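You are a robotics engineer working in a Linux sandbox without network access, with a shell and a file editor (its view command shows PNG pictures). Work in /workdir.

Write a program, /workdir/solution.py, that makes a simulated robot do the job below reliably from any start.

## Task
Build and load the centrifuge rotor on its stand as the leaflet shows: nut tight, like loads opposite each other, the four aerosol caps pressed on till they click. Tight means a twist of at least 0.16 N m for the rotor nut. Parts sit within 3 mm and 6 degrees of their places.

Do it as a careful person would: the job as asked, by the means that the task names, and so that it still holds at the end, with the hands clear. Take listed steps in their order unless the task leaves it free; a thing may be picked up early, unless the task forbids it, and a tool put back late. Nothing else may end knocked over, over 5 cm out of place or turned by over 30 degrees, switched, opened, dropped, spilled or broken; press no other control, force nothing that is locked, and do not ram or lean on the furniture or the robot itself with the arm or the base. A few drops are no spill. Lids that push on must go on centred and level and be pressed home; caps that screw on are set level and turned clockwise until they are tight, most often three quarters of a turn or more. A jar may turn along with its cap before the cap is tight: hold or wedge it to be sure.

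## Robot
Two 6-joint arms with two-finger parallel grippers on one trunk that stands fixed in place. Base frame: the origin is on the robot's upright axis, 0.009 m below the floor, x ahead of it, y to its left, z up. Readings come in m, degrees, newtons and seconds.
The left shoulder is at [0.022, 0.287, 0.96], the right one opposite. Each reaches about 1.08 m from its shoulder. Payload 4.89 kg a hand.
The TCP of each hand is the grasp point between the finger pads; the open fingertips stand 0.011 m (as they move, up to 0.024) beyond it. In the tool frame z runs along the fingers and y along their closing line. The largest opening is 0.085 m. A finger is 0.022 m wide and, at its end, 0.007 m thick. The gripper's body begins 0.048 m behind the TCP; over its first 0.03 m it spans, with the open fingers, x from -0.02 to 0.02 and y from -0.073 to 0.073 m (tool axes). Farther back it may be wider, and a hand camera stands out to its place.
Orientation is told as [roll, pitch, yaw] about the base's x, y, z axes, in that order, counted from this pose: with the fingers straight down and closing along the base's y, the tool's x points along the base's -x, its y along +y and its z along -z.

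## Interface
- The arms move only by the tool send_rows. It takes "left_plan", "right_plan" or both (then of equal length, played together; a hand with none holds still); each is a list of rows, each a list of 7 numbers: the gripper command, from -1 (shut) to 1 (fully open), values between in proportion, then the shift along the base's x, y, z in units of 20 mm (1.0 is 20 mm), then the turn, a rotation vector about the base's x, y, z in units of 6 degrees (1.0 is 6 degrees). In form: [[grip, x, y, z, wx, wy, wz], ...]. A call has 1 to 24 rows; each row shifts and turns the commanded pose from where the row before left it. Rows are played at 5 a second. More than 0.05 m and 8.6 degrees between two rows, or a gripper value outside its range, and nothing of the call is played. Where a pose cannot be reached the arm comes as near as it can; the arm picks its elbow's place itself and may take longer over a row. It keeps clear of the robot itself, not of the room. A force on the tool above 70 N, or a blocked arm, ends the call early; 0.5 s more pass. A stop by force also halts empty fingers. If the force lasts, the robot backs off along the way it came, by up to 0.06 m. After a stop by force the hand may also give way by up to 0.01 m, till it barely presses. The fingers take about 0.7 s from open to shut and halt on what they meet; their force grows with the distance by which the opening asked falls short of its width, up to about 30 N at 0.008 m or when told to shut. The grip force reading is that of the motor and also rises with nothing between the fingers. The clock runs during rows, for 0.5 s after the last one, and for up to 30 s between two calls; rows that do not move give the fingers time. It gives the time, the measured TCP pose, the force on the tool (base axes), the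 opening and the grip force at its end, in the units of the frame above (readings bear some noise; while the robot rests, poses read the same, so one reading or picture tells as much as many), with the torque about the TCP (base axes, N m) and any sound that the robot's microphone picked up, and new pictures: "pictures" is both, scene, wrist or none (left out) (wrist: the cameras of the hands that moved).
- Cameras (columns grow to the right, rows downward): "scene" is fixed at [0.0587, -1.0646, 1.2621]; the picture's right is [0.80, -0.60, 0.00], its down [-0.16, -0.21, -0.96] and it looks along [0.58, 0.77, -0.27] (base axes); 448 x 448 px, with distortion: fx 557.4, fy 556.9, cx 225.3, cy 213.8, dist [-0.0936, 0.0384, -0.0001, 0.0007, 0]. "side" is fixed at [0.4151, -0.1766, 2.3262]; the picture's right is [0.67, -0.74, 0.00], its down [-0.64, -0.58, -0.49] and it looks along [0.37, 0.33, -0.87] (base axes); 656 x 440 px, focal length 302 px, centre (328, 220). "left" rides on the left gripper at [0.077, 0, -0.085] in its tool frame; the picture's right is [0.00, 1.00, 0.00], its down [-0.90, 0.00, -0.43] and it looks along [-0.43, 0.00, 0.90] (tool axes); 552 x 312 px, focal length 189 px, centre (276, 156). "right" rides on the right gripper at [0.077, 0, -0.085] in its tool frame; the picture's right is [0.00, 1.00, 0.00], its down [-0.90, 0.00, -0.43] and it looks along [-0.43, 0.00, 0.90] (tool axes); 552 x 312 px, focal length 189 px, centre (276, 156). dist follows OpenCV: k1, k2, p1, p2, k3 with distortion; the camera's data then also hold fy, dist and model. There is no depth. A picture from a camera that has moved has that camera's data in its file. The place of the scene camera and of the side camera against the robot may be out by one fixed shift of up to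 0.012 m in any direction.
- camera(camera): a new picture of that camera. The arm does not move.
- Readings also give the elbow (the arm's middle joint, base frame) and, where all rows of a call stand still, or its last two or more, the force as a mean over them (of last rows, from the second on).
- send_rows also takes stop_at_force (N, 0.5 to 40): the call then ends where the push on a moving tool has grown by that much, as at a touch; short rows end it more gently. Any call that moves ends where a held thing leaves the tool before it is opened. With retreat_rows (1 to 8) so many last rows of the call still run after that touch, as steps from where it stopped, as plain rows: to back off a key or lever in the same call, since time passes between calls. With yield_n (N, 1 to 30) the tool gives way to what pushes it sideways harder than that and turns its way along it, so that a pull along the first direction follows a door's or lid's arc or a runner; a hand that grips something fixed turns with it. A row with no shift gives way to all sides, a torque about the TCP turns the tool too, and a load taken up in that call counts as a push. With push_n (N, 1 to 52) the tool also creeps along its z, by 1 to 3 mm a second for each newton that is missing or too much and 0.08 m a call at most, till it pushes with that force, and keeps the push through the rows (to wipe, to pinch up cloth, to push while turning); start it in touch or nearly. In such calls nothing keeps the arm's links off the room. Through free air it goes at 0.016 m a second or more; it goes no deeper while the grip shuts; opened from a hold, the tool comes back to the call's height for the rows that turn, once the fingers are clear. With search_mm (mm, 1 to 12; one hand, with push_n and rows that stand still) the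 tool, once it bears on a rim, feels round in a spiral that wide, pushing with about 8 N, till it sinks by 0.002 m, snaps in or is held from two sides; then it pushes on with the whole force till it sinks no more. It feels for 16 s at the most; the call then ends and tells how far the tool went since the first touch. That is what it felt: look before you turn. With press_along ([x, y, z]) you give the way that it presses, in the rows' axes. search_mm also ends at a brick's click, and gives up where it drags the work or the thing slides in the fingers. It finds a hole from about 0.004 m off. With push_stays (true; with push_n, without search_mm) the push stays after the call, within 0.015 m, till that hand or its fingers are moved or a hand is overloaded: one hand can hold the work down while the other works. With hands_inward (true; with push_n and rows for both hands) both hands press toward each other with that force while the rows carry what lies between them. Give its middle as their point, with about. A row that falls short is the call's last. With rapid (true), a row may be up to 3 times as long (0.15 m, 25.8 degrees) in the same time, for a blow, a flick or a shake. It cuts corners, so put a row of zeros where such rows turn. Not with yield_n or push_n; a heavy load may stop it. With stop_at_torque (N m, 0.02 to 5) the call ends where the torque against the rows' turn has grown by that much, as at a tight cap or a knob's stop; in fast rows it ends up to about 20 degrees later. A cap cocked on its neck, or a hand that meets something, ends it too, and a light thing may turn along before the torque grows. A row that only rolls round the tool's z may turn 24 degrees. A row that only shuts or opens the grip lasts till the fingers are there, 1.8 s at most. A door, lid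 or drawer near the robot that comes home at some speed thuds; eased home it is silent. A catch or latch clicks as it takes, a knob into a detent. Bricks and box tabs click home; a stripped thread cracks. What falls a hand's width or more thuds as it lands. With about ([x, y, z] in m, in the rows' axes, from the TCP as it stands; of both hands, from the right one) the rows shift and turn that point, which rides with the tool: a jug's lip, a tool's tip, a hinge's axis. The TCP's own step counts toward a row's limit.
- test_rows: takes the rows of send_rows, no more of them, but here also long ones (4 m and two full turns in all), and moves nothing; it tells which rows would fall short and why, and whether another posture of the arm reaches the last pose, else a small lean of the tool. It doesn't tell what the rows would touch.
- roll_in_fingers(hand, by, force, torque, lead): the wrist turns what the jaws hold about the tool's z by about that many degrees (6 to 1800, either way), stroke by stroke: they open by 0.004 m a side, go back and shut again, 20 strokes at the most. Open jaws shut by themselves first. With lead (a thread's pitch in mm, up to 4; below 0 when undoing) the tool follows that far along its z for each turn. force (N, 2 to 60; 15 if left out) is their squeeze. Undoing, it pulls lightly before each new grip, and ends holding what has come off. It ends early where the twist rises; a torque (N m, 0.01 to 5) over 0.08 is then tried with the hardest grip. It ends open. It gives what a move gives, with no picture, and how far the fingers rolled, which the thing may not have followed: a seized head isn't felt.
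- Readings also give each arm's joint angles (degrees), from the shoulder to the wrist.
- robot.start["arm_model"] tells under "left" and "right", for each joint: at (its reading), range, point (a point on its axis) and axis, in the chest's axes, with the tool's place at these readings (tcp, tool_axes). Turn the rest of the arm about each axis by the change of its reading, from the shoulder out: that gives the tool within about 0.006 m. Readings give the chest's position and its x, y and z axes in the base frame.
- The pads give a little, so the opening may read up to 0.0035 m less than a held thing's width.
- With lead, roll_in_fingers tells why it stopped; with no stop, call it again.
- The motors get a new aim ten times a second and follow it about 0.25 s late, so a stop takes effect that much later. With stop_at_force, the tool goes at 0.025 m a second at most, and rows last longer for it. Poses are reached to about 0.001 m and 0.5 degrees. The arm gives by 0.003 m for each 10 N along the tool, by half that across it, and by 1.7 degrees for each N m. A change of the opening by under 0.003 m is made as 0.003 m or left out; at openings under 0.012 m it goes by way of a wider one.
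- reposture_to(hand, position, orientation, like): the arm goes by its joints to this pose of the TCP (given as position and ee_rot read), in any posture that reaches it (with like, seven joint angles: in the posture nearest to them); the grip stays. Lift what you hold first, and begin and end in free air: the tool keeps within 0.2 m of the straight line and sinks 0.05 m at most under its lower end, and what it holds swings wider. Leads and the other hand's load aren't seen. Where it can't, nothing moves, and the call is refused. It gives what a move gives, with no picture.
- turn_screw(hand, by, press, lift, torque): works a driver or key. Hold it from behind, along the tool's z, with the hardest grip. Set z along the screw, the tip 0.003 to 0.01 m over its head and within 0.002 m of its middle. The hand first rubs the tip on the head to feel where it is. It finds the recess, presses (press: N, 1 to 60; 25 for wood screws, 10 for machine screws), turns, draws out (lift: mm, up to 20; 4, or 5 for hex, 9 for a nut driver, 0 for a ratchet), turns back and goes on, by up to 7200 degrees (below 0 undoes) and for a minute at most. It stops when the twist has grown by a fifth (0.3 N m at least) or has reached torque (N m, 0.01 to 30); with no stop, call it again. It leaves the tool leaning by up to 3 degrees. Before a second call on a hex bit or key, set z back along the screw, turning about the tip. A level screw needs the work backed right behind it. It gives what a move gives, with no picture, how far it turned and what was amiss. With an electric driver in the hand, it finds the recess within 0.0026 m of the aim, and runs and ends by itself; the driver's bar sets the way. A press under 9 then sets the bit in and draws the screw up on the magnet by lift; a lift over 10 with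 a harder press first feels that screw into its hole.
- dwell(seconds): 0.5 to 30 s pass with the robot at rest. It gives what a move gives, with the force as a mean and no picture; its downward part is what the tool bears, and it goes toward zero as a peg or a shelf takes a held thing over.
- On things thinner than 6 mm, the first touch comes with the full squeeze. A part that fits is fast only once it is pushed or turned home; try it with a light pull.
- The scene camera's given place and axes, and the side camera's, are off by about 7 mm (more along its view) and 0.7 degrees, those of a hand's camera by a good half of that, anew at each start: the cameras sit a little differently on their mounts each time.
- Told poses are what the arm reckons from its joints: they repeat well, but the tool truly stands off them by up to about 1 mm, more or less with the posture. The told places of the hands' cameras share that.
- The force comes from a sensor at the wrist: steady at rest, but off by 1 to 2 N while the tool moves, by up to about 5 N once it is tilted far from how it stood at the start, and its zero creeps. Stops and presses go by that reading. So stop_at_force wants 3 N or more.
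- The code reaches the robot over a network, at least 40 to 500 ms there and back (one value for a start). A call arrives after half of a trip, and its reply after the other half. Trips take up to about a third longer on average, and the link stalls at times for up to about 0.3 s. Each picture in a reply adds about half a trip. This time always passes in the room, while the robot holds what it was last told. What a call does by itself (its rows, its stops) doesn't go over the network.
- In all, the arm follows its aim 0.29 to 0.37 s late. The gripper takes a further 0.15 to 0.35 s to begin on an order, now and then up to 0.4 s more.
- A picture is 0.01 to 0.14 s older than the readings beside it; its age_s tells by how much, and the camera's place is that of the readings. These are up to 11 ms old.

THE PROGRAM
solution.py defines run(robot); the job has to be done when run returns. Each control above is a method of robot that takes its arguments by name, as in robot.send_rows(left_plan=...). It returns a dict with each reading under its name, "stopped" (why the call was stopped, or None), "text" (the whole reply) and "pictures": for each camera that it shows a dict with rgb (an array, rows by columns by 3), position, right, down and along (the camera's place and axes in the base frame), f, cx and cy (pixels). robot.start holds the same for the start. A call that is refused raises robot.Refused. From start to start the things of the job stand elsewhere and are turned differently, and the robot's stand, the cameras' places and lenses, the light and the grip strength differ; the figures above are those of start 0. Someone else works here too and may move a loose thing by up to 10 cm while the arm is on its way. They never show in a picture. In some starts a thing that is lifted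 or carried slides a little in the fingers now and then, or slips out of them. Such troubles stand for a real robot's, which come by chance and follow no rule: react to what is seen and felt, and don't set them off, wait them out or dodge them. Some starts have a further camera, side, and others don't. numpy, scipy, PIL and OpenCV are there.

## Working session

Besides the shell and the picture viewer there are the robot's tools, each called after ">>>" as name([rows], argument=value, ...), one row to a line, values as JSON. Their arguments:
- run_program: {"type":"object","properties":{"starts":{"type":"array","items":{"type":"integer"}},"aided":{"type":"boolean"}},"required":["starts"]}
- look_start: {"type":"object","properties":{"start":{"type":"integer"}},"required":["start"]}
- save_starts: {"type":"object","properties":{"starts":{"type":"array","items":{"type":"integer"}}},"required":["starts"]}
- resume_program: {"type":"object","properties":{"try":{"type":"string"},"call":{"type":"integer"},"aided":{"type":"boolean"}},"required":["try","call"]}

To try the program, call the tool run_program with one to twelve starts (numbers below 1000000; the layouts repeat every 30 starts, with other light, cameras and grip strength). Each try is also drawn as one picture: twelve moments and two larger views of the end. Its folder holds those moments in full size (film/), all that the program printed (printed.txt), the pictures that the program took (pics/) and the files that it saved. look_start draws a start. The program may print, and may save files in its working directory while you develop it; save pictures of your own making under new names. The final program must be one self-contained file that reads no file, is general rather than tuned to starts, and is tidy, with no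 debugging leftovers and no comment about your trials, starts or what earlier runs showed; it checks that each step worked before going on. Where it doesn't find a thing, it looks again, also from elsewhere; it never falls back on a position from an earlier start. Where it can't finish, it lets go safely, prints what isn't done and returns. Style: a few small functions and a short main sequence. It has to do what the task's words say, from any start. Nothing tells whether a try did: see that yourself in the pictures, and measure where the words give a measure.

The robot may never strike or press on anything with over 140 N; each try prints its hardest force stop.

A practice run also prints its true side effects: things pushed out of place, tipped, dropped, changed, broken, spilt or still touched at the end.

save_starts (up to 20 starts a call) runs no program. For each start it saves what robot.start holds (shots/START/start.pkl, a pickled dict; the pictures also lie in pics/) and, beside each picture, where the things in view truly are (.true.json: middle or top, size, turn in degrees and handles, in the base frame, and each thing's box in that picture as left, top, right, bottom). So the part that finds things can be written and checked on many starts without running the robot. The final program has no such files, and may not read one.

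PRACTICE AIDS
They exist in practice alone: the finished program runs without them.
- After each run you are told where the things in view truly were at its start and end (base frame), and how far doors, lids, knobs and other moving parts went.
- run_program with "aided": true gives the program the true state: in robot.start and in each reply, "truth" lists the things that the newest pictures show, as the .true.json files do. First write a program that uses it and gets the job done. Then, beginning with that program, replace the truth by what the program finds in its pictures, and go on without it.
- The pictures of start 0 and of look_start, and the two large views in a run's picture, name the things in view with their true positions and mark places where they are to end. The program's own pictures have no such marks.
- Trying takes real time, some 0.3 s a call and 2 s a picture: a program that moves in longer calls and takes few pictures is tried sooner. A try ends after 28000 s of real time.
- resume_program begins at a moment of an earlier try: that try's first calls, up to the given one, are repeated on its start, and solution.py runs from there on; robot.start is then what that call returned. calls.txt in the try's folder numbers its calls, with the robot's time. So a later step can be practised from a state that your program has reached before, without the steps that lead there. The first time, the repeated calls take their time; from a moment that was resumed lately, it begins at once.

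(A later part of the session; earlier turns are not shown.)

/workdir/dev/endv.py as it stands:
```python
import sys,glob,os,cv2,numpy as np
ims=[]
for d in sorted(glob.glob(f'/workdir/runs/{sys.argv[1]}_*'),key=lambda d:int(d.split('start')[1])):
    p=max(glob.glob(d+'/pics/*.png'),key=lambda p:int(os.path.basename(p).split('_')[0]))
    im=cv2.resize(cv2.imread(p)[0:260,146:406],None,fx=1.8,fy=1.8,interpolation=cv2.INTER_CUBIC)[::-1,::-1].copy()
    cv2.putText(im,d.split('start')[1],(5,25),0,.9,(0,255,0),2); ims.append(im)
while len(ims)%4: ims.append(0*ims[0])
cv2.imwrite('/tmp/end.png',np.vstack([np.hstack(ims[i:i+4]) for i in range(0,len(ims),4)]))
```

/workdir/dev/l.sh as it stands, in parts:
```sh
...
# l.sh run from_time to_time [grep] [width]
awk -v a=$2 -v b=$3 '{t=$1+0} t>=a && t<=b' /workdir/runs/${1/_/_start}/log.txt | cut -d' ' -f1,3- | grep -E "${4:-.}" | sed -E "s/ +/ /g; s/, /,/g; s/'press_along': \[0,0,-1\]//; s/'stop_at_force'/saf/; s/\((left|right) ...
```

>>> run_program(starts=[157,158,159,160,161,162,163,164,165,166,167,168])

```text
start 157: the program ran to its end; ended at 1122 s after 535 calls; force stops 0; side effects: none; picture: runs/032_start157/film.png
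truly, at the start (base frame, m): rotor stand middle [0.838, 0.054, 0.8], turned -83.0 degrees; rotor cross middle [0.927, -0.193, 0.768], turned 178.0 degrees; rotor bucket middle [0.889, 0.229, 0.782], turned -40.0 degrees; yellow tube adapter middle [0.632, 0.383, 0.786], turned -71.0 degrees; short yellow sample tube middle [0.724, -0.14, 0.791], turned -83.0 degrees; short yellow sample tube middle [0.729, -0.177, 0.791], turned -83.0 degrees; rotor bucket middle [0.875, 0.377, 0.782], turned -171.0 degrees; red tube adapter middle [1.064, 0.37, 0.786], turned -155.0 degrees; long red sample tube middle [0.734, -0.215, 0.803], turned -83.0 degrees; rotor bucket middle [0.717, 0.356, 0.782], turned -94.0 degrees; yellow tube adapter middle [0.616, 0.277, 0.786], turned -64.0 degrees; short yellow sample tube middle [0.738, -0.253, 0.791], turned -83.0 degrees; short yellow sample tube middle [0.743, -0.29, 0.791], turned -83.0 degrees; rotor bucket middle [0.813, 0.478, 0.782], turned 3.0 degrees; red tube adapter middle [0.641, 0.204, 0.786], turned 145.0 degrees; long red sample tube middle [0.747, -0.328, 0.803], turned -83.0 degrees
truly, at the end (base frame, m): rotor stand middle [0.837, 0.055, 0.8], turned -83.0 degrees; rotor cross middle [0.838, 0.055, 0.818], turned -172.0 degrees; rotor bucket middle [0.828, 0.125, 0.796], turned -82.0 degrees; yellow tube adapter middle [0.847, -0.016, 0.805], turned -82.0 degrees; short yellow sample tube middle [0.838, 0.128, 0.837], turned -31.0 degrees; short yellow sample tube middle [0.815, 0.126, 0.836], turned -48.0 degrees; rotor bucket middle [0.767, 0.046, 0.796], turned -172.0 degrees; red tube adapter middle [0.766, 0.046, 0.805], turned -173.0 degrees; long red sample tube middle [0.764, 0.047, 0.831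], turned -126.0 degrees; rotor bucket middle [0.847, -0.016, 0.796], turned -82.0 degrees; yellow tube adapter middle [0.827, 0.126, 0.805], turned -83.0 degrees; short yellow sample tube middle [0.858, -0.015, 0.837], turned -2.0 degrees; short yellow sample tube middle [0.836, -0.018, 0.837], turned -74.0 degrees; rotor bucket middle [0.908, 0.065, 0.796], turned 8.0 degrees; red tube adapter middle [0.908, 0.064, 0.805], turned -172.0 degrees; long red sample tube middle [0.908, 0.064, 0.831], turned -73.0 degrees
Done.

start 158: the program ran to its end; ended at 1012 s after 468 calls; force stops 0; side effects: none; picture: runs/032_start158/film.png
truly, at the start (base frame, m): rotor stand middle [0.897, -0.088, 0.787], turned -98.0 degrees; rotor cross middle [0.861, -0.321, 0.755], turned -174.0 degrees; rotor bucket middle [0.994, 0.067, 0.769], turned -92.0 degrees; yellow tube adapter middle [0.895, 0.069, 0.773], turned 19.0 degrees; short yellow sample tube middle [0.695, -0.233, 0.778], turned -94.0 degrees; short yellow sample tube middle [0.692, -0.271, 0.778], turned -94.0 degrees; rotor bucket middle [0.847, 0.16, 0.769], turned 129.0 degrees; red tube adapter middle [0.737, 0.043, 0.773], turned 54.0 degrees; long red sample tube middle [0.689, -0.309, 0.791], turned -94.0 degrees; rotor bucket middle [0.658, 0.109, 0.769], turned -3.0 degrees; yellow tube adapter middle [0.862, 0.295, 0.773], turned -78.0 degrees; short yellow sample tube middle [0.687, -0.347, 0.778], turned -94.0 degrees; short yellow sample tube middle [0.684, -0.385, 0.778], turned -94.0 degrees; rotor bucket middle [0.946, 0.317, 0.769], turned -59.0 degrees; red tube adapter middle [1.017, 0.17, 0.773], turned 53.0 degrees; long red sample tube middle [0.681, -0.423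, 0.791], turned -94.0 degrees
truly, at the end (base frame, m): rotor stand middle [0.896, -0.088, 0.787], turned -98.0 degrees; rotor cross middle [0.896, -0.088, 0.805], turned 172.0 degrees; rotor bucket middle [0.825, -0.08, 0.783], turned 172.0 degrees; yellow tube adapter middle [0.886, -0.159, 0.792], turned 83.0 degrees; short yellow sample tube middle [0.895, -0.015, 0.824], turned -100.0 degrees; short yellow sample tube middle [0.918, -0.018, 0.824], turned -132.0 degrees; rotor bucket middle [0.886, -0.16, 0.783], turned 83.0 degrees; red tube adapter middle [0.967, -0.098, 0.792], turned -8.0 degrees; long red sample tube middle [0.966, -0.098, 0.818], turned -82.0 degrees; rotor bucket middle [0.968, -0.098, 0.783], turned -8.0 degrees; yellow tube adapter middle [0.906, -0.018, 0.792], turned -97.0 degrees; short yellow sample tube middle [0.897, -0.16, 0.824], turned -25.0 degrees; short yellow sample tube middle [0.875, -0.157, 0.824], turned -27.0 degrees; rotor bucket middle [0.906, -0.018, 0.783], turned -97.0 degrees; red tube adapter middle [0.824, -0.08, 0.792], turned -8.0 degrees; long red sample tube middle [0.824, -0.08, 0.818], turned -74.0 degrees
Done.

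start 159: the program ran to its end; ended at 1090 s after 515 calls; force stops 0; side effects: none; picture: runs/032_start159/film.png
truly, at the start (base frame, m): rotor stand middle [0.924, 0.131, 0.795], turned 163.0 degrees; rotor cross middle [0.979, -0.167, 0.763], turned 93.0 degrees; rotor bucket middle [0.963, 0.308, 0.777], turned -88.0 degrees; yellow tube adapter middle [0.912, 0.374, 0.781], turned -103.0 degrees; short yellow sample tube middle [0.764, -0.054, 0.786], turned -88.0 degrees; short yellow sample tube middle [0.765, -0.092, 0.786], turned -88.0 degrees; rotor bucket middle [1.042, 0.344, 0.777], turned 2.0 degrees; red tube adapter middle [0.815, 0.308, 0.781], turned 46.0 degrees; long red sample tube middle [0.767, -0.13, 0.798], turned -88.0 degrees; rotor bucket middle [0.941, 0.451, 0.777], turned -94.0 degrees; yellow tube adapter middle [0.792, 0.439, 0.781], turned -104.0 degrees; short yellow sample tube middle [0.768, -0.168, 0.786], turned -88.0 degrees; short yellow sample tube middle [0.769, -0.206, 0.786], turned -88.0 degrees; rotor bucket middle [1.049, 0.484, 0.777], turned -150.0 degrees; red tube adapter middle [0.853, 0.507, 0.781], turned 50.0 degrees; long red sample tube middle [0.77, -0.244, 0.798], turned -88.0 degrees
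truly, at the end (base frame, m): rotor stand middle [0.924, 0.131, 0.795], turned 163.0 degrees; rotor cross middle [0.924, 0.131, 0.812], turned 73.0 degrees; rotor bucket middle [0.945, 0.2, 0.79], turned -108.0 degrees; yellow tube adapter middle [0.945, 0.2, 0.8], turned -107.0 degrees; short yellow sample tube middle [0.914, 0.058, 0.831], turned -46.0 degrees; short yellow sample tube middle [0.956, 0.194, 0.831], turned -60.0 degrees; rotor bucket middle [0.991, 0.109, 0.791], turned -17.0 degrees; red tube adapter middle [0.855, 0.152, 0.8], turned -17.0 degrees; long red sample tube middle [0.994, 0.108, 0.826], turned -75.0 degrees; rotor bucket middle [0.903, 0.062, 0.79], turned -107.0 degrees; yellow tube adapter middle [0.903, 0.062, 0.8], turned -108.0 degrees; short yellow sample tube middle [0.892, 0.065, 0.831], turned -46.0 degrees; short yellow sample tube middle [0.934, 0.201, 0.831], turned -46.0 degrees; rotor bucket middle [0.855, 0.152, 0.79], turned -17.0 degrees; red tube adapter middle [0.992, 0.109, 0.8], turned -17.0 degrees; long red sample tube middle [0.856, 0.152, 0.826], turned -64.0 degrees
Done.

start 160: the program ran to its end; ended at 1026 s after 491 calls; force stops 0; side effects: none; picture: runs/032_start160/film.png
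truly, at the start (base frame, m): rotor stand middle [0.826, 0.009, 0.798], turned -86.0 degrees; rotor cross middle [0.852, -0.245, 0.766], turned 100.0 degrees; rotor bucket middle [0.704, 0.355, 0.78], turned 25.0 degrees; yellow tube adapter middle [0.75, 0.203, 0.785], turned 80.0 degrees; short yellow sample tube middle [0.714, -0.179, 0.789], turned -87.0 degrees; short yellow sample tube middle [0.716, -0.217, 0.789], turned -87.0 degrees; rotor bucket middle [0.959, 0.226, 0.78], turned -168.0 degrees; red tube adapter middle [0.979, 0.005, 0.785], turned -36.0 degrees; long red sample tube middle [0.717, -0.255, 0.802], turned -87.0 degrees; rotor bucket middle [0.655, 0.073, 0.78], turned 45.0 degrees; yellow tube adapter middle [0.63, 0.284, 0.785], turned -82.0 degrees; short yellow sample tube middle [0.719, -0.292, 0.789], turned -87.0 degrees; short yellow sample tube middle [0.721, -0.33, 0.789], turned -87.0 degrees; rotor bucket middle [1.09, 0.295, 0.78], turned 145.0 degrees; red tube adapter middle [0.77, 0.441, 0.785], turned -7.0 degrees; long red sample tube middle [0.723, -0.368, 0.802], turned -87.0 degrees
truly, at the end (base frame, m): rotor stand middle [0.826, 0.009, 0.798], turned -86.0 degrees; rotor cross middle [0.826, 0.009, 0.816], turned 94.0 degrees; rotor bucket middle [0.898, 0.013, 0.794], turned 4.0 degrees; yellow tube adapter middle [0.831, -0.063, 0.803], turned 94.0 degrees; short yellow sample tube middle [0.843, -0.064, 0.835], turned -128.0 degrees; short yellow sample tube middle [0.82, -0.065, 0.835], turned -83.0 degrees; rotor bucket middle [0.821, 0.08, 0.794], turned 94.0 degrees; red tube adapter middle [0.754, 0.004, 0.803], turned 3.0 degrees; long red sample tube middle [0.9, 0.012, 0.829], turned -70.0 degrees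; rotor bucket middle [0.831, -0.063, 0.794], turned 94.0 degrees; yellow tube adapter middle [0.821, 0.081, 0.803], turned -86.0 degrees; short yellow sample tube middle [0.832, 0.083, 0.835], turned 6.0 degrees; short yellow sample tube middle [0.809, 0.081, 0.835], turned -23.0 degrees; rotor bucket middle [0.753, 0.004, 0.794], turned -176.0 degrees; red tube adapter middle [0.899, 0.012, 0.803], turned 4.0 degrees; long red sample tube middle [0.756, 0.004, 0.829], turned -67.0 degrees
Done.

start 161: the program ran to its end; ended at 1004 s after 451 calls; force stops 0; side effects: none; picture: runs/032_start161/film.png
truly, at the start (base frame, m): rotor stand middle [0.861, 0.101, 0.803], turned -96.0 degrees; rotor cross middle [0.906, -0.213, 0.772], turned -82.0 degrees; rotor bucket middle [0.676, 0.218, 0.786], turned 74.0 degrees; yellow tube adapter middle [0.685, 0.357, 0.79], turned -6.0 degrees; short yellow sample tube middle [0.716, -0.117, 0.795], turned -90.0 degrees; short yellow sample tube middle [0.715, -0.155, 0.795], turned -90.0 degrees; rotor bucket middle [0.679, 0.471, 0.786], turned -98.0 degrees; red tube adapter middle [0.755, 0.319, 0.79], turned 29.0 degrees; long red sample tube middle [0.715, -0.193, 0.807], turned -90.0 degrees; rotor bucket middle [0.848, 0.307, 0.786], turned 119.0 degrees; yellow tube adapter middle [0.675, 0.295, 0.79], turned 116.0 degrees; short yellow sample tube middle [0.715, -0.231, 0.795], turned -90.0 degrees; short yellow sample tube middle [0.715, -0.269, 0.795], turned -90.0 degrees; rotor bucket middle [0.907, 0.421, 0.786], turned 132.0 degrees; red tube adapter middle [1.105, 0.415, 0.79], turned -105.0 degrees; long red sample tube middle [0.714, -0.307, 0.807], turned -90.0 degrees
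truly, at the end (base frame, m): rotor stand middle [0.861, 0.101, 0.803], turned -96.0 degrees; rotor cross middle [0.861, 0.101, 0.821], turned -95.0 degrees; rotor bucket middle [0.866, 0.172, 0.799], turned 85.0 degrees; yellow tube adapter middle [0.867, 0.172, 0.809], turned -95.0 degrees; short yellow sample tube middle [0.866, 0.027, 0.84], turned -51.0 degrees; short yellow sample tube middle [0.843, 0.028, 0.84], turned -66.0 degrees; rotor bucket middle [0.933, 0.095, 0.799], turned 175.0 degrees; red tube adapter middle [0.933, 0.096, 0.809], turned -5.0 degrees; long red sample tube middle [0.933, 0.095, 0.835], turned -50.0 degrees; rotor bucket middle [0.855, 0.03, 0.799], turned 85.0 degrees; yellow tube adapter middle [0.855, 0.029, 0.809], turned 85.0 degrees; short yellow sample tube middle [0.879, 0.172, 0.84], turned -38.0 degrees; short yellow sample tube middle [0.856, 0.174, 0.84], turned -36.0 degrees; rotor bucket middle [0.79, 0.106, 0.799], turned 175.0 degrees; red tube adapter middle [0.789, 0.106, 0.809], turned 174.0 degrees; long red sample tube middle [0.788, 0.107, 0.835], turned -66.0 degrees
Done.

start 162: the program ran to its end; ended at 1618 s after 624 calls; force stops 0; side effects: none; picture: runs/032_start162/film.png
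truly, at the start (base frame, m): rotor stand middle [0.849, 0.033, 0.803], turned -83.0 degrees; rotor cross middle [0.878, -0.286, 0.771], turned 105.0 degrees; rotor bucket middle [0.898, 0.203, 0.785], turned -88.0 degrees; yellow tube adapter middle [0.692, -0.037, 0.789], turned -134.0 degrees; short yellow sample tube middle [0.701, -0.159, 0.794], turned -88.0 degrees; short yellow sample tube middle [0.703, -0.197, 0.794], turned -88.0 degrees; rotor bucket middle [0.643, 0.12, 0.785], turned -85.0 degrees; red tube adapter middle [0.968, 0.236, 0.789], turned 166.0 degrees; long red sample tube middle [0.704, -0.235, 0.807], turned -88.0 degrees; rotor bucket middle [0.921, 0.316, 0.785], turned 139.0 degrees; yellow tube adapter middle [1.016, 0.419, 0.789], turned 171.0 degrees; short yellow sample tube middle [0.705, -0.273, 0.794], turned -88.0 degrees; short yellow sample tube middle [0.707, -0.311, 0.794], turned -88.0 degrees; rotor bucket middle [0.9, 0.44, 0.785], turned -170.0 degrees; red tube adapter middle [0.806, 0.384, 0.789], turned 7.0 degrees; long red sample tube middle [0.708, -0.349, 0.807], turned -88.0 degrees
truly, at the end (base frame, m): rotor stand middle [0.85, 0.033, 0.803], turned -83.0 degrees; rotor cross middle [0.85, 0.033, 0.821], turned 95.0 degrees; rotor bucket middle [0.843, 0.105, 0.799], turned -85.0 degrees; yellow tube adapter middle [0.855, -0.038, 0.808], turned -85.0 degrees; short yellow sample tube middle [0.844, -0.04, 0.84], turned -96.0 degrees; short yellow sample tube middle [0.866, -0.037, 0.84], turned -128.0 degrees; rotor bucket middle [0.855, -0.038, 0.799], turned -85.0 degrees; red tube adapter middle [0.922, 0.039, 0.808], turned -176.0 degrees; long red sample tube middle [0.78, 0.028, 0.834],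 turned 170.0 degrees; rotor bucket middle [0.777, 0.028, 0.799], turned -175.0 degrees; yellow tube adapter middle [0.843, 0.104, 0.808], turned 94.0 degrees; short yellow sample tube middle [0.854, 0.103, 0.84], turned -40.0 degrees; short yellow sample tube middle [0.831, 0.102, 0.84], turned -83.0 degrees; rotor bucket middle [0.921, 0.039, 0.799], turned -176.0 degrees; red tube adapter middle [0.778, 0.028, 0.808], turned -175.0 degrees; long red sample tube middle [0.923, 0.039, 0.834], turned -69.0 degrees
Done.

start 163: the program ran to its end; ended at 1144 s after 489 calls; force stops 0; side effects: none; picture: runs/032_start163/film.png
truly, at the start (base frame, m): rotor stand middle [0.856, -0.032, 0.791], turned 171.0 degrees; rotor cross middle [0.88, -0.265, 0.759], turned -176.0 degrees; rotor bucket middle [0.886, 0.138, 0.773], turned -91.0 degrees; yellow tube adapter middle [0.782, 0.165, 0.777], turned -110.0 degrees; short yellow sample tube middle [0.667, -0.211, 0.782], turned -91.0 degrees; short yellow sample tube middle [0.666, -0.249, 0.782], turned -91.0 degrees; rotor bucket middle [0.812, 0.262, 0.773], turned 153.0 degrees; red tube adapter middle [0.973, 0.145, 0.777], turned 64.0 degrees; long red sample tube middle [0.665, -0.287, 0.794], turned -91.0 degrees; rotor bucket middle [0.621, 0.183, 0.773], turned 158.0 degrees; yellow tube adapter middle [0.898, 0.352, 0.777], turned -75.0 degrees; short yellow sample tube middle [0.664, -0.325, 0.782], turned -91.0 degrees; short yellow sample tube middle [0.663, -0.363, 0.782], turned -91.0 degrees; rotor bucket middle [0.796, 0.372, 0.773], turned -138.0 degrees; red tube adapter middle [0.683, 0.372, 0.777], turned -133.0 degrees; long red sample tube middle [0.662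, -0.401, 0.794], turned -91.0 degrees
truly, at the end (base frame, m): rotor stand middle [0.856, -0.032, 0.791], turned 171.0 degrees; rotor cross middle [0.857, -0.032, 0.808], turned 172.0 degrees; rotor bucket middle [0.867, 0.04, 0.786], turned -98.0 degrees; yellow tube adapter middle [0.867, 0.04, 0.796], turned -98.0 degrees; short yellow sample tube middle [0.878, 0.039, 0.827], turned -55.0 degrees; short yellow sample tube middle [0.855, 0.041, 0.827], turned -53.0 degrees; rotor bucket middle [0.785, -0.022, 0.786], turned 172.0 degrees; red tube adapter middle [0.786, -0.022, 0.796], turned -7.0 degrees; long red sample tube middle [0.93, -0.04, 0.822], turned -67.0 degrees; rotor bucket middle [0.928, -0.04, 0.786], turned 172.0 degrees; yellow tube adapter middle [0.848, -0.103, 0.796], turned -98.0 degrees; short yellow sample tube middle [0.859, -0.103, 0.827], turned -26.0 degrees; short yellow sample tube middle [0.837, -0.1, 0.827], turned -17.0 degrees; rotor bucket middle [0.848, -0.104, 0.786], turned -98.0 degrees; red tube adapter middle [0.929, -0.04, 0.796], turned 172.0 degrees; long red sample tube middle [0.787, -0.021, 0.822], turned -56.0 degrees
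Done.

start 164: the program ran to its end; ended at 968 s after 466 calls; force stops 0; side effects: none; picture: runs/032_start164/film.png
truly, at the start (base frame, m): rotor stand middle [0.906, -0.041, 0.804], turned -87.0 degrees; rotor cross middle [0.94, -0.284, 0.772], turned -1.0 degrees; rotor bucket middle [0.928, 0.153, 0.786], turned -3.0 degrees; yellow tube adapter middle [0.841, 0.166, 0.791], turned -86.0 degrees; short yellow sample tube middle [0.74, -0.222, 0.795], turned -90.0 degrees; short yellow sample tube middle [0.74, -0.26, 0.795], turned -90.0 degrees; rotor bucket middle [0.672, 0.268, 0.786], turned -45.0 degrees; red tube adapter middle [0.765, 0.195, 0.791], turned -54.0 degrees; long red sample tube middle [0.74, -0.298, 0.808], turned -90.0 degrees; rotor bucket middle [0.919, 0.295, 0.786], turned -89.0 degrees; yellow tube adapter middle [1.003, 0.146, 0.791], turned -171.0 degrees; short yellow sample tube middle [0.741, -0.336, 0.795], turned -90.0 degrees; short yellow sample tube middle [0.741, -0.374, 0.795], turned -90.0 degrees; rotor bucket middle [1.063, 0.283, 0.786], turned -110.0 degrees; red tube adapter middle [0.674, 0.37, 0.791], turned -134.0 degrees; long red sample tube middle [0.741, -0.412, 0.808], turned -90.0 degrees
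truly, at the end (base frame, m): rotor stand middle [0.906, -0.041, 0.804], turned -87.0 degrees; rotor cross middle [0.907, -0.041, 0.822], turned 3.0 degrees; rotor bucket middle [0.834, -0.044, 0.8], turned 3.0 degrees; yellow tube adapter middle [0.902, 0.031, 0.809], turned -86.0 degrees; short yellow sample tube middle [0.914, 0.031, 0.841], turned -57.0 degrees; short yellow sample tube middle [0.89, 0.029, 0.841], turned -86.0 degrees; rotor bucket middle [0.978, -0.037, 0.8], turned 3.0 degrees; red tube adapter middle [0.834, -0.044, 0.809], turned 4.0 degrees; long red sample tube middle [0.976, -0.037, 0.835], turned -73.0 degrees; rotor bucket middle [0.902, 0.031, 0.8], turned -87.0 degrees; yellow tube adapter middle [0.911, -0.113, 0.809], turned -87.0 degrees; short yellow sample tube middle [0.922, -0.113, 0.841], turned -12.0 degrees; short yellow sample tube middle [0.899, -0.115, 0.841], turned -12.0 degrees; rotor bucket middle [0.911, -0.112, 0.8], turned -87.0 degrees; red tube adapter middle [0.978, -0.037, 0.809], turned -177.0 degrees; long red sample tube middle [0.836, -0.044, 0.835], turned -54.0 degrees
Done.

start 165: the program ran to its end; ended at 937 s after 457 calls; force stops 0; side effects: none; picture: runs/032_start165/film.png
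truly, at the start (base frame, m): rotor stand middle [0.857, 0.106, 0.789], turned 28.0 degrees; rotor cross middle [0.911, -0.17, 0.758], turned 95.0 degrees; rotor bucket middle [0.678, 0.412, 0.772], turned -108.0 degrees; yellow tube adapter middle [0.613, 0.24, 0.776], turned -178.0 degrees; short yellow sample tube middle [0.728, -0.087, 0.781], turned -83.0 degrees; short yellow sample tube middle [0.733, -0.125, 0.781], turned -83.0 degrees; rotor bucket middle [0.968, 0.354, 0.772], turned 175.0 degrees; red tube adapter middle [0.889, 0.476, 0.776], turned -74.0 degrees; long red sample tube middle [0.737, -0.163, 0.793], turned -83.0 degrees; rotor bucket middle [0.708, 0.317, 0.772], turned 101.0 degrees; yellow tube adapter middle [1.067, 0.424, 0.776], turned 72.0 degrees; short yellow sample tube middle [0.742, -0.2, 0.781], turned -83.0 degrees; short yellow sample tube middle [0.746, -0.238, 0.781], turned -83.0 degrees; rotor bucket middle [0.783, 0.507, 0.772], turned -44.0 degrees; red tube adapter middle [0.783, 0.359, 0.776], turned -45.0 degrees; long red sample tube middle [0.751, -0.276, 0.793], turned -83.0 degrees
truly, at the end (base frame, m): rotor stand middle [0.857, 0.106, 0.789], turned 28.0 degrees; rotor cross middle [0.857, 0.105, 0.807], turned 117.0 degrees; rotor bucket middle [0.92, 0.138, 0.785], turned -153.0 degrees; yellow tube adapter middle [0.92, 0.138, 0.795], turned -153.0 degrees; short yellow sample tube middle [0.926, 0.129, 0.826], turned -42.0 degrees; short yellow sample tube middle [0.916, 0.149, 0.826], turned -114.0 degrees; rotor bucket middle [0.825, 0.171, 0.785], turned 117.0 degrees; red tube adapter middle [0.889, 0.042, 0.795], turned -63.0 degrees; long red sample tube middle [0.89, 0.042, 0.821], turned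 -40.0 degrees; rotor bucket middle [0.89, 0.042, 0.785], turned 117.0 degrees; yellow tube adapter middle [0.793, 0.074, 0.795], turned 27.0 degrees; short yellow sample tube middle [0.799, 0.064, 0.826], turned -10.0 degrees; short yellow sample tube middle [0.788, 0.085, 0.826], turned -114.0 degrees; rotor bucket middle [0.793, 0.074, 0.785], turned -153.0 degrees; red tube adapter middle [0.826, 0.17, 0.795], turned -63.0 degrees; long red sample tube middle [0.826, 0.169, 0.821], turned -59.0 degrees
Done.

start 166: the program ran to its end; ended at 935 s after 455 calls; force stops 0; side effects: none; picture: runs/032_start166/film.png
truly, at the start (base frame, m): rotor stand middle [0.805, -0.002, 0.801], turned 167.0 degrees; rotor cross middle [0.885, -0.25, 0.769], turned 172.0 degrees; rotor bucket middle [0.645, 0.192, 0.783], turned -40.0 degrees; yellow tube adapter middle [0.634, 0.106, 0.787], turned 8.0 degrees; short yellow sample tube middle [0.703, -0.184, 0.792], turned -90.0 degrees; short yellow sample tube middle [0.702, -0.222, 0.792], turned -90.0 degrees; rotor bucket middle [0.874, 0.27, 0.783], turned 24.0 degrees; red tube adapter middle [0.64, 0.036, 0.787], turned 12.0 degrees; long red sample tube middle [0.702, -0.26, 0.804], turned -90.0 degrees; rotor bucket middle [1.077, 0.282, 0.783], turned 64.0 degrees; yellow tube adapter middle [0.722, 0.404, 0.787], turned 25.0 degrees; short yellow sample tube middle [0.702, -0.298, 0.792], turned -90.0 degrees; short yellow sample tube middle [0.702, -0.336, 0.792], turned -90.0 degrees; rotor bucket middle [0.969, 0.395, 0.783], turned 48.0 degrees; red tube adapter middle [0.979, 0.278, 0.787], turned -44.0 degrees; long red sample tube middle [0.701, -0.374, 0.804], turned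 -90.0 degrees
truly, at the end (base frame, m): rotor stand middle [0.805, -0.003, 0.801], turned 167.0 degrees; rotor cross middle [0.805, -0.002, 0.819], turned 168.0 degrees; rotor bucket middle [0.818, 0.069, 0.797], turned -102.0 degrees; yellow tube adapter middle [0.818, 0.069, 0.806], turned 78.0 degrees; short yellow sample tube middle [0.829, 0.065, 0.838], turned -41.0 degrees; short yellow sample tube middle [0.807, 0.071, 0.838], turned -73.0 degrees; rotor bucket middle [0.875, -0.016, 0.797], turned -12.0 degrees; red tube adapter middle [0.876, -0.016, 0.806], turned -11.0 degrees; long red sample tube middle [0.876, -0.016, 0.832], turned -70.0 degrees; rotor bucket middle [0.734, 0.011, 0.797], turned -12.0 degrees; yellow tube adapter middle [0.791, -0.073, 0.806], turned 79.0 degrees; short yellow sample tube middle [0.803, -0.074, 0.837], turned -12.0 degrees; short yellow sample tube middle [0.78, -0.07, 0.838], turned -101.0 degrees; rotor bucket middle [0.79, -0.074, 0.797], turned 78.0 degrees; red tube adapter middle [0.734, 0.012, 0.806], turned -12.0 degrees; long red sample tube middle [0.735, 0.012, 0.832], turned -74.0 degrees
Done.

start 167: the program ran to its end; ended at 952 s after 449 calls; force stops 0; side effects: none; picture: runs/032_start167/film.png
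truly, at the start (base frame, m): rotor stand middle [0.831, 0.021, 0.794], turned -83.0 degrees; rotor cross middle [0.911, -0.271, 0.762], turned -81.0 degrees; rotor bucket middle [0.954, 0.188, 0.776], turned -73.0 degrees; yellow tube adapter middle [1.004, 0.027, 0.78], turned -79.0 degrees; short yellow sample tube middle [0.72, -0.189, 0.785], turned -83.0 degrees; short yellow sample tube middle [0.724, -0.226, 0.785], turned -83.0 degrees; rotor bucket middle [0.885, 0.251, 0.776], turned -88.0 degrees; red tube adapter middle [0.698, 0.16, 0.78], turned -113.0 degrees; long red sample tube middle [0.729, -0.264, 0.797], turned -83.0 degrees; rotor bucket middle [0.771, 0.286, 0.776], turned 77.0 degrees; yellow tube adapter middle [0.715, 0.395, 0.78], turned 106.0 degrees; short yellow sample tube middle [0.733, -0.302, 0.785], turned -83.0 degrees; short yellow sample tube middle [0.738, -0.34, 0.785], turned -83.0 degrees; rotor bucket middle [0.988, 0.326, 0.776], turned 75.0 degrees; red tube adapter middle [0.676, 0.318, 0.78], turned -44.0 degrees; long red sample tube middle [0.742, -0.377, 0.797], turned -83.0 degrees
truly, at the end (base frame, m): rotor stand middle [0.831, 0.021, 0.794], turned -83.0 degrees; rotor cross middle [0.831, 0.021, 0.811], turned -83.0 degrees; rotor bucket middle [0.824, 0.092, 0.789], turned -83.0 degrees; yellow tube adapter middle [0.823, 0.092, 0.799], turned -83.0 degrees; short yellow sample tube middle [0.834, 0.095, 0.83], turned -63.0 degrees; short yellow sample tube middle [0.828, -0.052, 0.83], turned -16.0 degrees; rotor bucket middle [0.84, -0.05, 0.789], turned -83.0 degrees; red tube adapter middle [0.759, 0.013, 0.799], turned -173.0 degrees; long red sample tube middle [0.901, 0.029, 0.825], turned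 -62.0 degrees; rotor bucket middle [0.902, 0.029, 0.789], turned 7.0 degrees; yellow tube adapter middle [0.84, -0.05, 0.799], turned 97.0 degrees; short yellow sample tube middle [0.851, -0.049, 0.83], turned -6.0 degrees; short yellow sample tube middle [0.812, 0.092, 0.83], turned -19.0 degrees; rotor bucket middle [0.759, 0.013, 0.789], turned 7.0 degrees; red tube adapter middle [0.902, 0.029, 0.799], turned 7.0 degrees; long red sample tube middle [0.76, 0.014, 0.825], turned -54.0 degrees
Done.

start 168: the program ran to its end; ended at 927 s after 467 calls; force stops 0; side effects: none; picture: runs/032_start168/film.png
truly, at the start (base frame, m): rotor stand middle [0.832, 0.133, 0.804], turned -159.0 degrees; rotor cross middle [0.872, -0.121, 0.773], turned -89.0 degrees; rotor bucket middle [0.84, 0.373, 0.787], turned -158.0 degrees; yellow tube adapter middle [0.628, 0.231, 0.791], turned -19.0 degrees; short yellow sample tube middle [0.682, -0.053, 0.796], turned -87.0 degrees; short yellow sample tube middle [0.684, -0.091, 0.796], turned -87.0 degrees; rotor bucket middle [0.979, 0.494, 0.787], turned -175.0 degrees; red tube adapter middle [0.92, 0.326, 0.791], turned -73.0 degrees; long red sample tube middle [0.686, -0.129, 0.808], turned -87.0 degrees; rotor bucket middle [0.829, 0.472, 0.787], turned -104.0 degrees; yellow tube adapter middle [0.955, 0.409, 0.791], turned 114.0 degrees; short yellow sample tube middle [0.688, -0.167, 0.796], turned -87.0 degrees; short yellow sample tube middle [0.69, -0.205, 0.796], turned -87.0 degrees; rotor bucket middle [0.854, 0.556, 0.787], turned 178.0 degrees; red tube adapter middle [0.601, 0.515, 0.791], turned -73.0 degrees; long red sample tube middle [0.692, -0.242, 0.808], turned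 -87.0 degrees
truly, at the end (base frame, m): rotor stand middle [0.832, 0.134, 0.804], turned -159.0 degrees; rotor cross middle [0.832, 0.134, 0.822], turned -71.0 degrees; rotor bucket middle [0.899, 0.158, 0.8], turned -161.0 degrees; yellow tube adapter middle [0.855, 0.066, 0.81], turned -70.0 degrees; short yellow sample tube middle [0.866, 0.069, 0.841], turned -38.0 degrees; short yellow sample tube middle [0.845, 0.06, 0.841], turned -38.0 degrees; rotor bucket middle [0.764, 0.11, 0.8], turned -161.0 degrees; red tube adapter middle [0.763, 0.11, 0.81], turned -161.0 degrees; long red sample tube middle [0.901, 0.159, 0.836], turned -41.0 degrees; rotor bucket middle [0.855, 0.066, 0.8], turned -70.0 degrees; yellow tube adapter middle [0.809, 0.202, 0.81], turned 109.0 degrees; short yellow sample tube middle [0.819, 0.206, 0.841], turned -39.0 degrees; short yellow sample tube middle [0.798, 0.199, 0.841], turned -39.0 degrees; rotor bucket middle [0.809, 0.202, 0.8], turned 109.0 degrees; red tube adapter middle [0.9, 0.158, 0.81], turned -161.0 degrees; long red sample tube middle [0.763, 0.11, 0.836], turned -72.0 degrees
Done.
```

```bash
cd /workdir/dev; cat tr.sh; ls /workdir/runs/032_start162; ls /workdir/runs/032_start162/film; head -5 /workdir/runs/032_start162/calls.txt; ls *.py *.sh | tr '\n' ' '; python3 endv.py 032
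```

```text
#!/bin/bash
# tr.sh 016 : trouble summary
for r in /workdir/runs/$1_*; do echo "${r##*start} $(tail -1 $r/log.txt | cut -d' ' -f1,2) $(head -c 90 $r/printed.txt):" $(awk '/ plan /{k=$4" "$5; sub(/ [0-9.]+$/,"",k)} /TROUBLE/{t=$1; $1=$2=$3=$4=""; if ($0!=last || $0 ~ /slipped/) print t,"["k"]",$0";"; last=$0}' $r/log.txt | sed 's/the part slipped out of the fingers/SLIP/; s/a part is no longer where it was/moved/; s/the part is no longer between the fingers/gone/'); done
calls.txt
film
film.png
pics
printed.txt
solution.py
00_0s.png
01_52s.png
02_102s.png
03_161s.png
04_235s.png
05_373s.png
06_526s.png
07_776s.png
08_926s.png
09_1147s.png
10_1342s.png
11_1618s.png
1 2.5 s send_rows
2 5.3 s send_rows
3 5.7 s camera
4 9.1 s send_rows
5 9.5 s camera
base.py build.sh cal1.py d1.py e1.py e2.py e3.py e4.py e5.py ed.py endv.py ex1.py ex2.py ex3.py ex4.py ex5.py final_v1.py final_v2.py final_v3.py fv.py g1.py g2.py g3.py geo.py h1.py h10.py h11.py h2.py h3.py h4.py h5.py h6.py h7.py h8.py h9.py harness.py l.sh lint.py lv.py m1.py m10.py m2.py m3.py m4.py m5.py m6.py m7.py m8.py m9.py mont.py pre.py q1.py q10.py q11.py q12.py q13.py q14.py q15.py q16.py q17.py q18.py q19.py q2.py q20.py q21.py q22.py q23.py q24.py q25.py q3.py q4.py q5.py q6.py q7.py q8.py q9.py res.sh rp.py s.py show.py sl.py sol.py st.py stats.py summ.py sv.py t10.py t11.py t12.py t13.py t14.py t15.py t2.py t3.py t4.py t5.py t6.py t7.py t8.py t9.py t_drop.py t_dry.py t_find.py t_plan.py t_real.py tr.sh v.py vis.py x_lay.py x_seat.py x_top.py z.py z2.py 
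```

View /tmp/end.png

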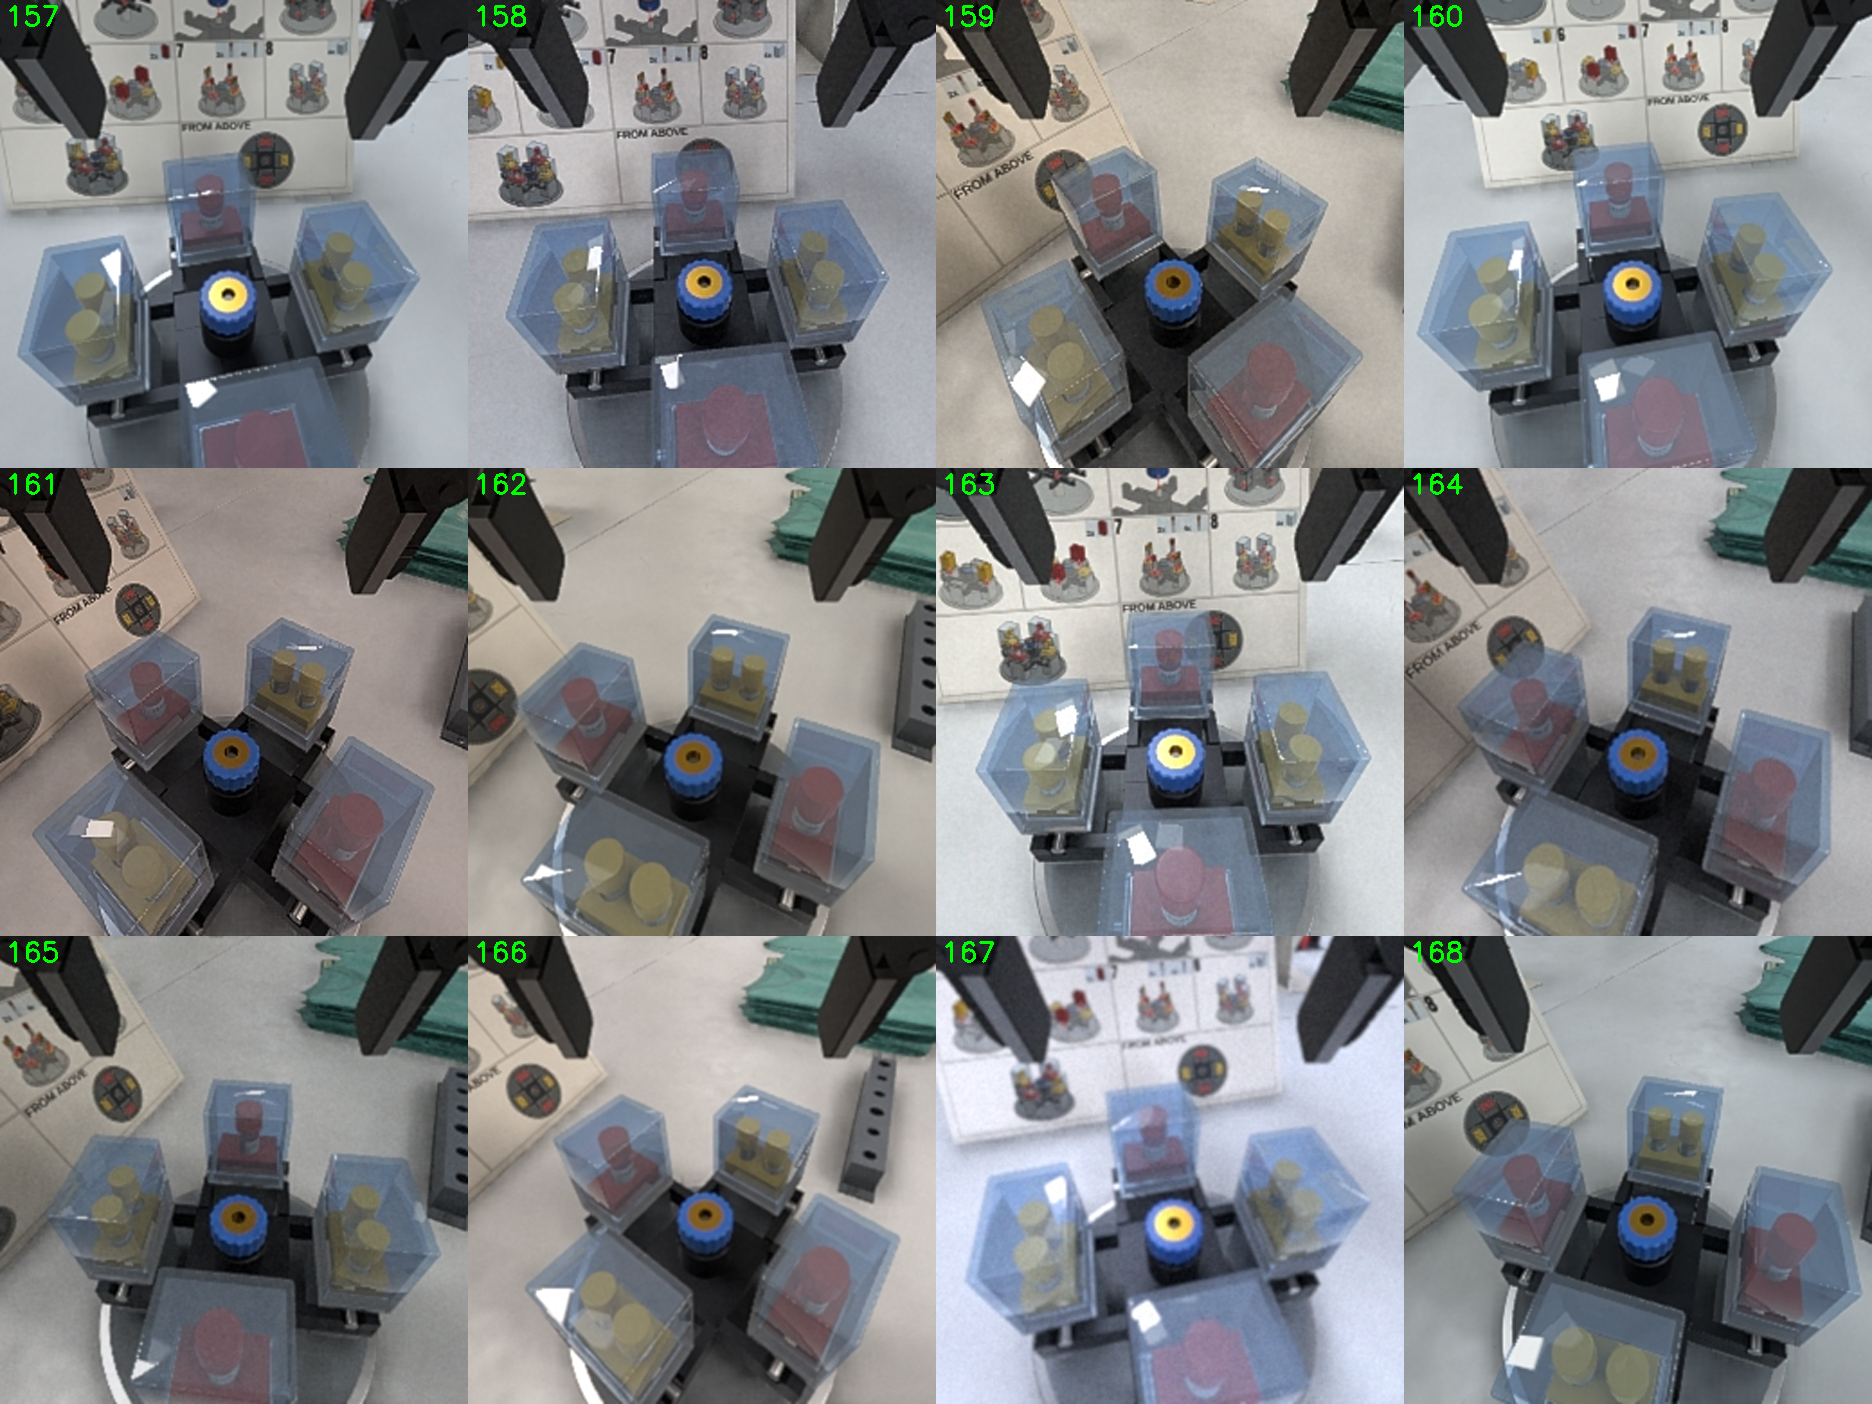

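```bash
cd /workdir/dev; cat > chk32.py <<'EOF'
import numpy as np
# stand, cross, then bucket/adapter/tube entries as printed (x,y,z[,yaw])
D={157:"837 55 800 -83;838 55 818 -172;b828 125 796 -82;a847 -16 805 -82;y838 128 837;y815 126 836;b767 46 796 -172;a766 46 805 -173;r764 47 831;b847 -16 796 -82;a827 126 805 -83;y858 -15 837;y836 -18 837;b908 65 796 8;a908 64 805 -172;r908 64 831",
158:"896 -88 787 -98;896 -88 805 172;b825 -80 783 172;a886 -159 792 83;y895 -15 824;y918 -18 824;b886 -160 783 83;a967 -98 792 -8;r966 -98 818;b968 -98 783 -8;a906 -18 792 -97;y897 -160 824;y875 -157 824;b906 -18 783 -97;a824 -80 792 -8;r824 -80 818",
159:"924 131 795 163;924 131 812 73;b945 200 790 -108;a945 200 800 -107;y914 58 831;y956 194 831;b991 109 791 -17;a855 152 800 -17;r994 108 826;b903 62 790 -107;a903 62 800 -108;y892 65 831;y934 201 831;b855 152 790 -17;a992 109 800 -17;r856 152 826",
160:"826 9 798 -86;826 9 816 94;b898 13 794 4;a831 -63 803 94;y843 -64 835;y820 -65 835;b821 80 794 94;a754 4 803 3;r900 12 829;b831 -63 794 94;a821 81 803 -86;y832 83 835;y809 81 835;b753 4 794 -176;a899 12 803 4;r756 4 829",
161:"861 101 803 -96;861 101 821 -95;b866 172 799 85;a867 172 809 -95;y866 27 840;y843 28 840;b933 95 799 175;a933 96 809 -5;r933 95 835;b855 30 799 85;a855 29 809 85;y879 172 840;y856 174 840;b790 106 799 175;a789 106 809 174;r788 107 835",
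162:"850 33 803 -83;850 33 821 95;b843 105 799 -85;a855 -38 808 -85;y844 -40 840;y866 -37 840;b855 -38 799 -85;a922 39 808 -176;r780 28 834;b777 28 799 -175;a843 104 808 94;y854 103 840;y831 102 840;b921 39 799 -176;a778 28 808 -175;r923 39 834",
163:"856 -32 791 171;857 -32 808 172;b867 40 786 -98;a867 40 796 -98;y878 39 827;y855 41 827;b785 -22 786 172;a786 -22 796 -7;r930 -40 822;b928 -40 786 172;a848 -103 796 -98;y859 -103 827;y837 -100 827;b848 -104 786 -98;a929 -40 796 172;r787 -21 822",
164:"906 -41 804 -87;907 -41 822 3;b834 -44 800 3;a902 31 809 -86;y914 31 841;y890 29 841;b978 -37 800 3;a834 -44 809 4;r976 -37 835;b902 31 800 -87;a911 -113 809 -87;y922 -113 841;y899 -115 841;b911 -112 800 -87;a978 -37 809 -177;r836 -44 835",
165:"857 106 789 28;857 105 807 117;b920 138 785 -153;a920 138 795 -153;y926 129 826;y916 149 826;b825 171 785 117;a889 42 795 -63;r890 42 821;b890 42 785 117;a793 74 795 27;y799 64 826;y788 85 826;b793 74 785 -153;a826 170 795 -63;r826 169 821",
166:"805 -3 801 167;805 -2 819 168;b818 69 797 -102;a818 69 806 78;y829 65 838;y807 71 838;b875 -16 797 -12;a876 -16 806 -11;r876 -16 832;b734 11 797 -12;a791 -73 806 79;y803 -74 837;y780 -70 838;b790 -74 797 78;a734 12 806 -12;r735 12 832",
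167:"831 21 794 -83;831 21 811 -83;b824 92 789 -83;a823 92 799 -83;y834 95 830;y828 -52 830;b840 -50 789 -83;a759 13 799 -173;r901 29 825;b902 29 789 7;a840 -50 799 97;y851 -49 830;y812 92 830;b759 13 789 7;a902 29 799 7;r760 14 825",
168:"832 134 804 -159;832 134 822 -71;b899 158 800 -161;a855 66 810 -70;y866 69 841;y845 60 841;b764 110 800 -161;a763 110 810 -161;r901 159 836;b855 66 800 -70;a809 202 810 109;y819 206 841;y798 199 841;b809 202 800 109;a900 158 810 -161;r763 110 836"}
H=dict(b=-22,a=-12.6,y=19,r=13.5)
for s,t in D.items():
    e=t.split(';'); st,cr=[np.array(x.split(),float) for x in e[:2]]
    it=[(x[0],np.array(x[1:].split(),float)) for x in e[2:]]
    B=np.array([complex(*v[:2]) for k,v in it if k=='a']); c=(B.sum()+complex(*cr[:2]))/5
    yaw=np.angle((((B-c)/abs(B-c))**4).sum()+np.exp(4j*np.radians(cr[3])))/4
    w={}
    for k,v in it:
        P=[c+np.exp(1j*(yaw+q*np.pi/2))*(72+1j*o) for q in range(4) for o in ((-11.5,11.5) if k=='y' else (0,))]
        d=np.hypot(min(abs(complex(*v[:2])-p) for p in P),v[2]-cr[2]-H[k]); w[k]=max(w.get(k,0),d)
    ang=max(abs((v[3]-st[3]+45)%90-45) for v in [cr]+[v for k,v in it if k in 'ab'])
    print(s,{k:round(x,1) for k,x in w.items()},'cross',round(np.hypot(*(cr-st)[:2]),1),cr[2]-st[2],'deg',ang)
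EOF
python3 chk32.py | sed 's/np.float64//g'; for r in /workdir/runs/032_*; do echo "${r##*start}" $(awk '{if ($2-t>14 && $2>200) printf "%d:%d-%d ", $1, t, $2; t=$2}' $r/calls.txt); done; cat mont.py
```

```text
157 {'b': (1.4), 'a': (0.9), 'y': (1.9), 'r': (2.5)} cross 1.0 18.0 deg 1.0
158 {'b': (1.2), 'a': (1.2), 'y': (1.6), 'r': (1.3)} cross 0.0 18.0 deg 1.0
159 {'b': (2.0), 'a': (1.0), 'y': (2.2), 'r': (2.2)} cross 0.0 17.0 deg 1.0
160 {'b': (1.3), 'a': (1.6), 'y': (2.1), 'r': (2.3)} cross 0.0 18.0 deg 1.0
161 {'b': (1.0), 'a': (1.1), 'y': (2.1), 'r': (1.4)} cross 0.0 18.0 deg 1.0
162 {'b': (1.1), 'a': (1.3), 'y': (3.1), 'r': (2.3)} cross 0.0 18.0 deg 3.0
163 {'b': (1.2), 'a': (1.0), 'y': (1.3), 'r': (1.5)} cross 1.0 17.0 deg 2.0
164 {'b': (0.9), 'a': (1.0), 'y': (1.8), 'r': (2.4)} cross 1.0 18.0 deg 1.0
165 {'b': (1.4), 'a': (1.5), 'y': (1.4), 'r': (1.8)} cross 1.0 18.0 deg 1.0
166 {'b': (1.6), 'a': (0.9), 'y': (1.7), 'r': (1.0)} cross 1.0 18.0 deg 2.0
167 {'b': (1.5), 'a': (1.0), 'y': (1.2), 'r': (1.6)} cross 0.0 17.0 deg 0.0
168 {'b': (1.0), 'a': (1.1), 'y': (2.3), 'r': (2.0)} cross 0.0 18.0 deg 2.0
157 281:568-603 427:883-900 481:996-1014
158 252:565-589 284:651-668
159 416:863-881 439:928-946
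160
161 334:753-771 402:904-924
162 166:454-472 241:631-656 338:844-880 423:1062-1080 429:1089-1106 435:1115-1134 473:1212-1228 523:1352-1370 565:1463-1481
163
164 371:772-790
165 357:734-752
166 374:756-774 426:875-892
167 357:740-757 378:796-814
168
# mont.py run t0 t1 [step]: montage of hand pictures between robot times
import sys,glob,os,cv2,numpy as np
d=min(glob.glob(f'/workdir/runs/{sys.argv[1].replace("_","_start")}*'),key=len)
ts=[float(l.split()[1]) for l in open(d+'/calls.txt') if 'camera' in l]
ps=[p for p in sorted(glob.glob(d+'/pics/*.png'),key=lambda p:int(os.path.basename(p).split('_')[0])) if not os.path.basename(p).startswith('000')]
sel=[(t,p) for t,p in zip(ts,ps) if float(sys.argv[2])<=t<=float(sys.argv[3])][::int(sys.argv[4]) if len(sys.argv)>4 else 1][:12]
ims=[]
for t,p in sel:
    im=cv2.imread(p)[::-1,::-1].copy(); cv2.putText(im,f'{os.path.basename(p)[:-4]} {t:.0f}s',(5,25),0,.7,(0,255,0),2); ims.append(im)
while len(ims)%3: ims.append(0*ims[0])
cv2.imwrite('/tmp/a.png',np.vstack([np.hstack(ims[i:i+3]) for i in range(0,len(ims),3)]))
```

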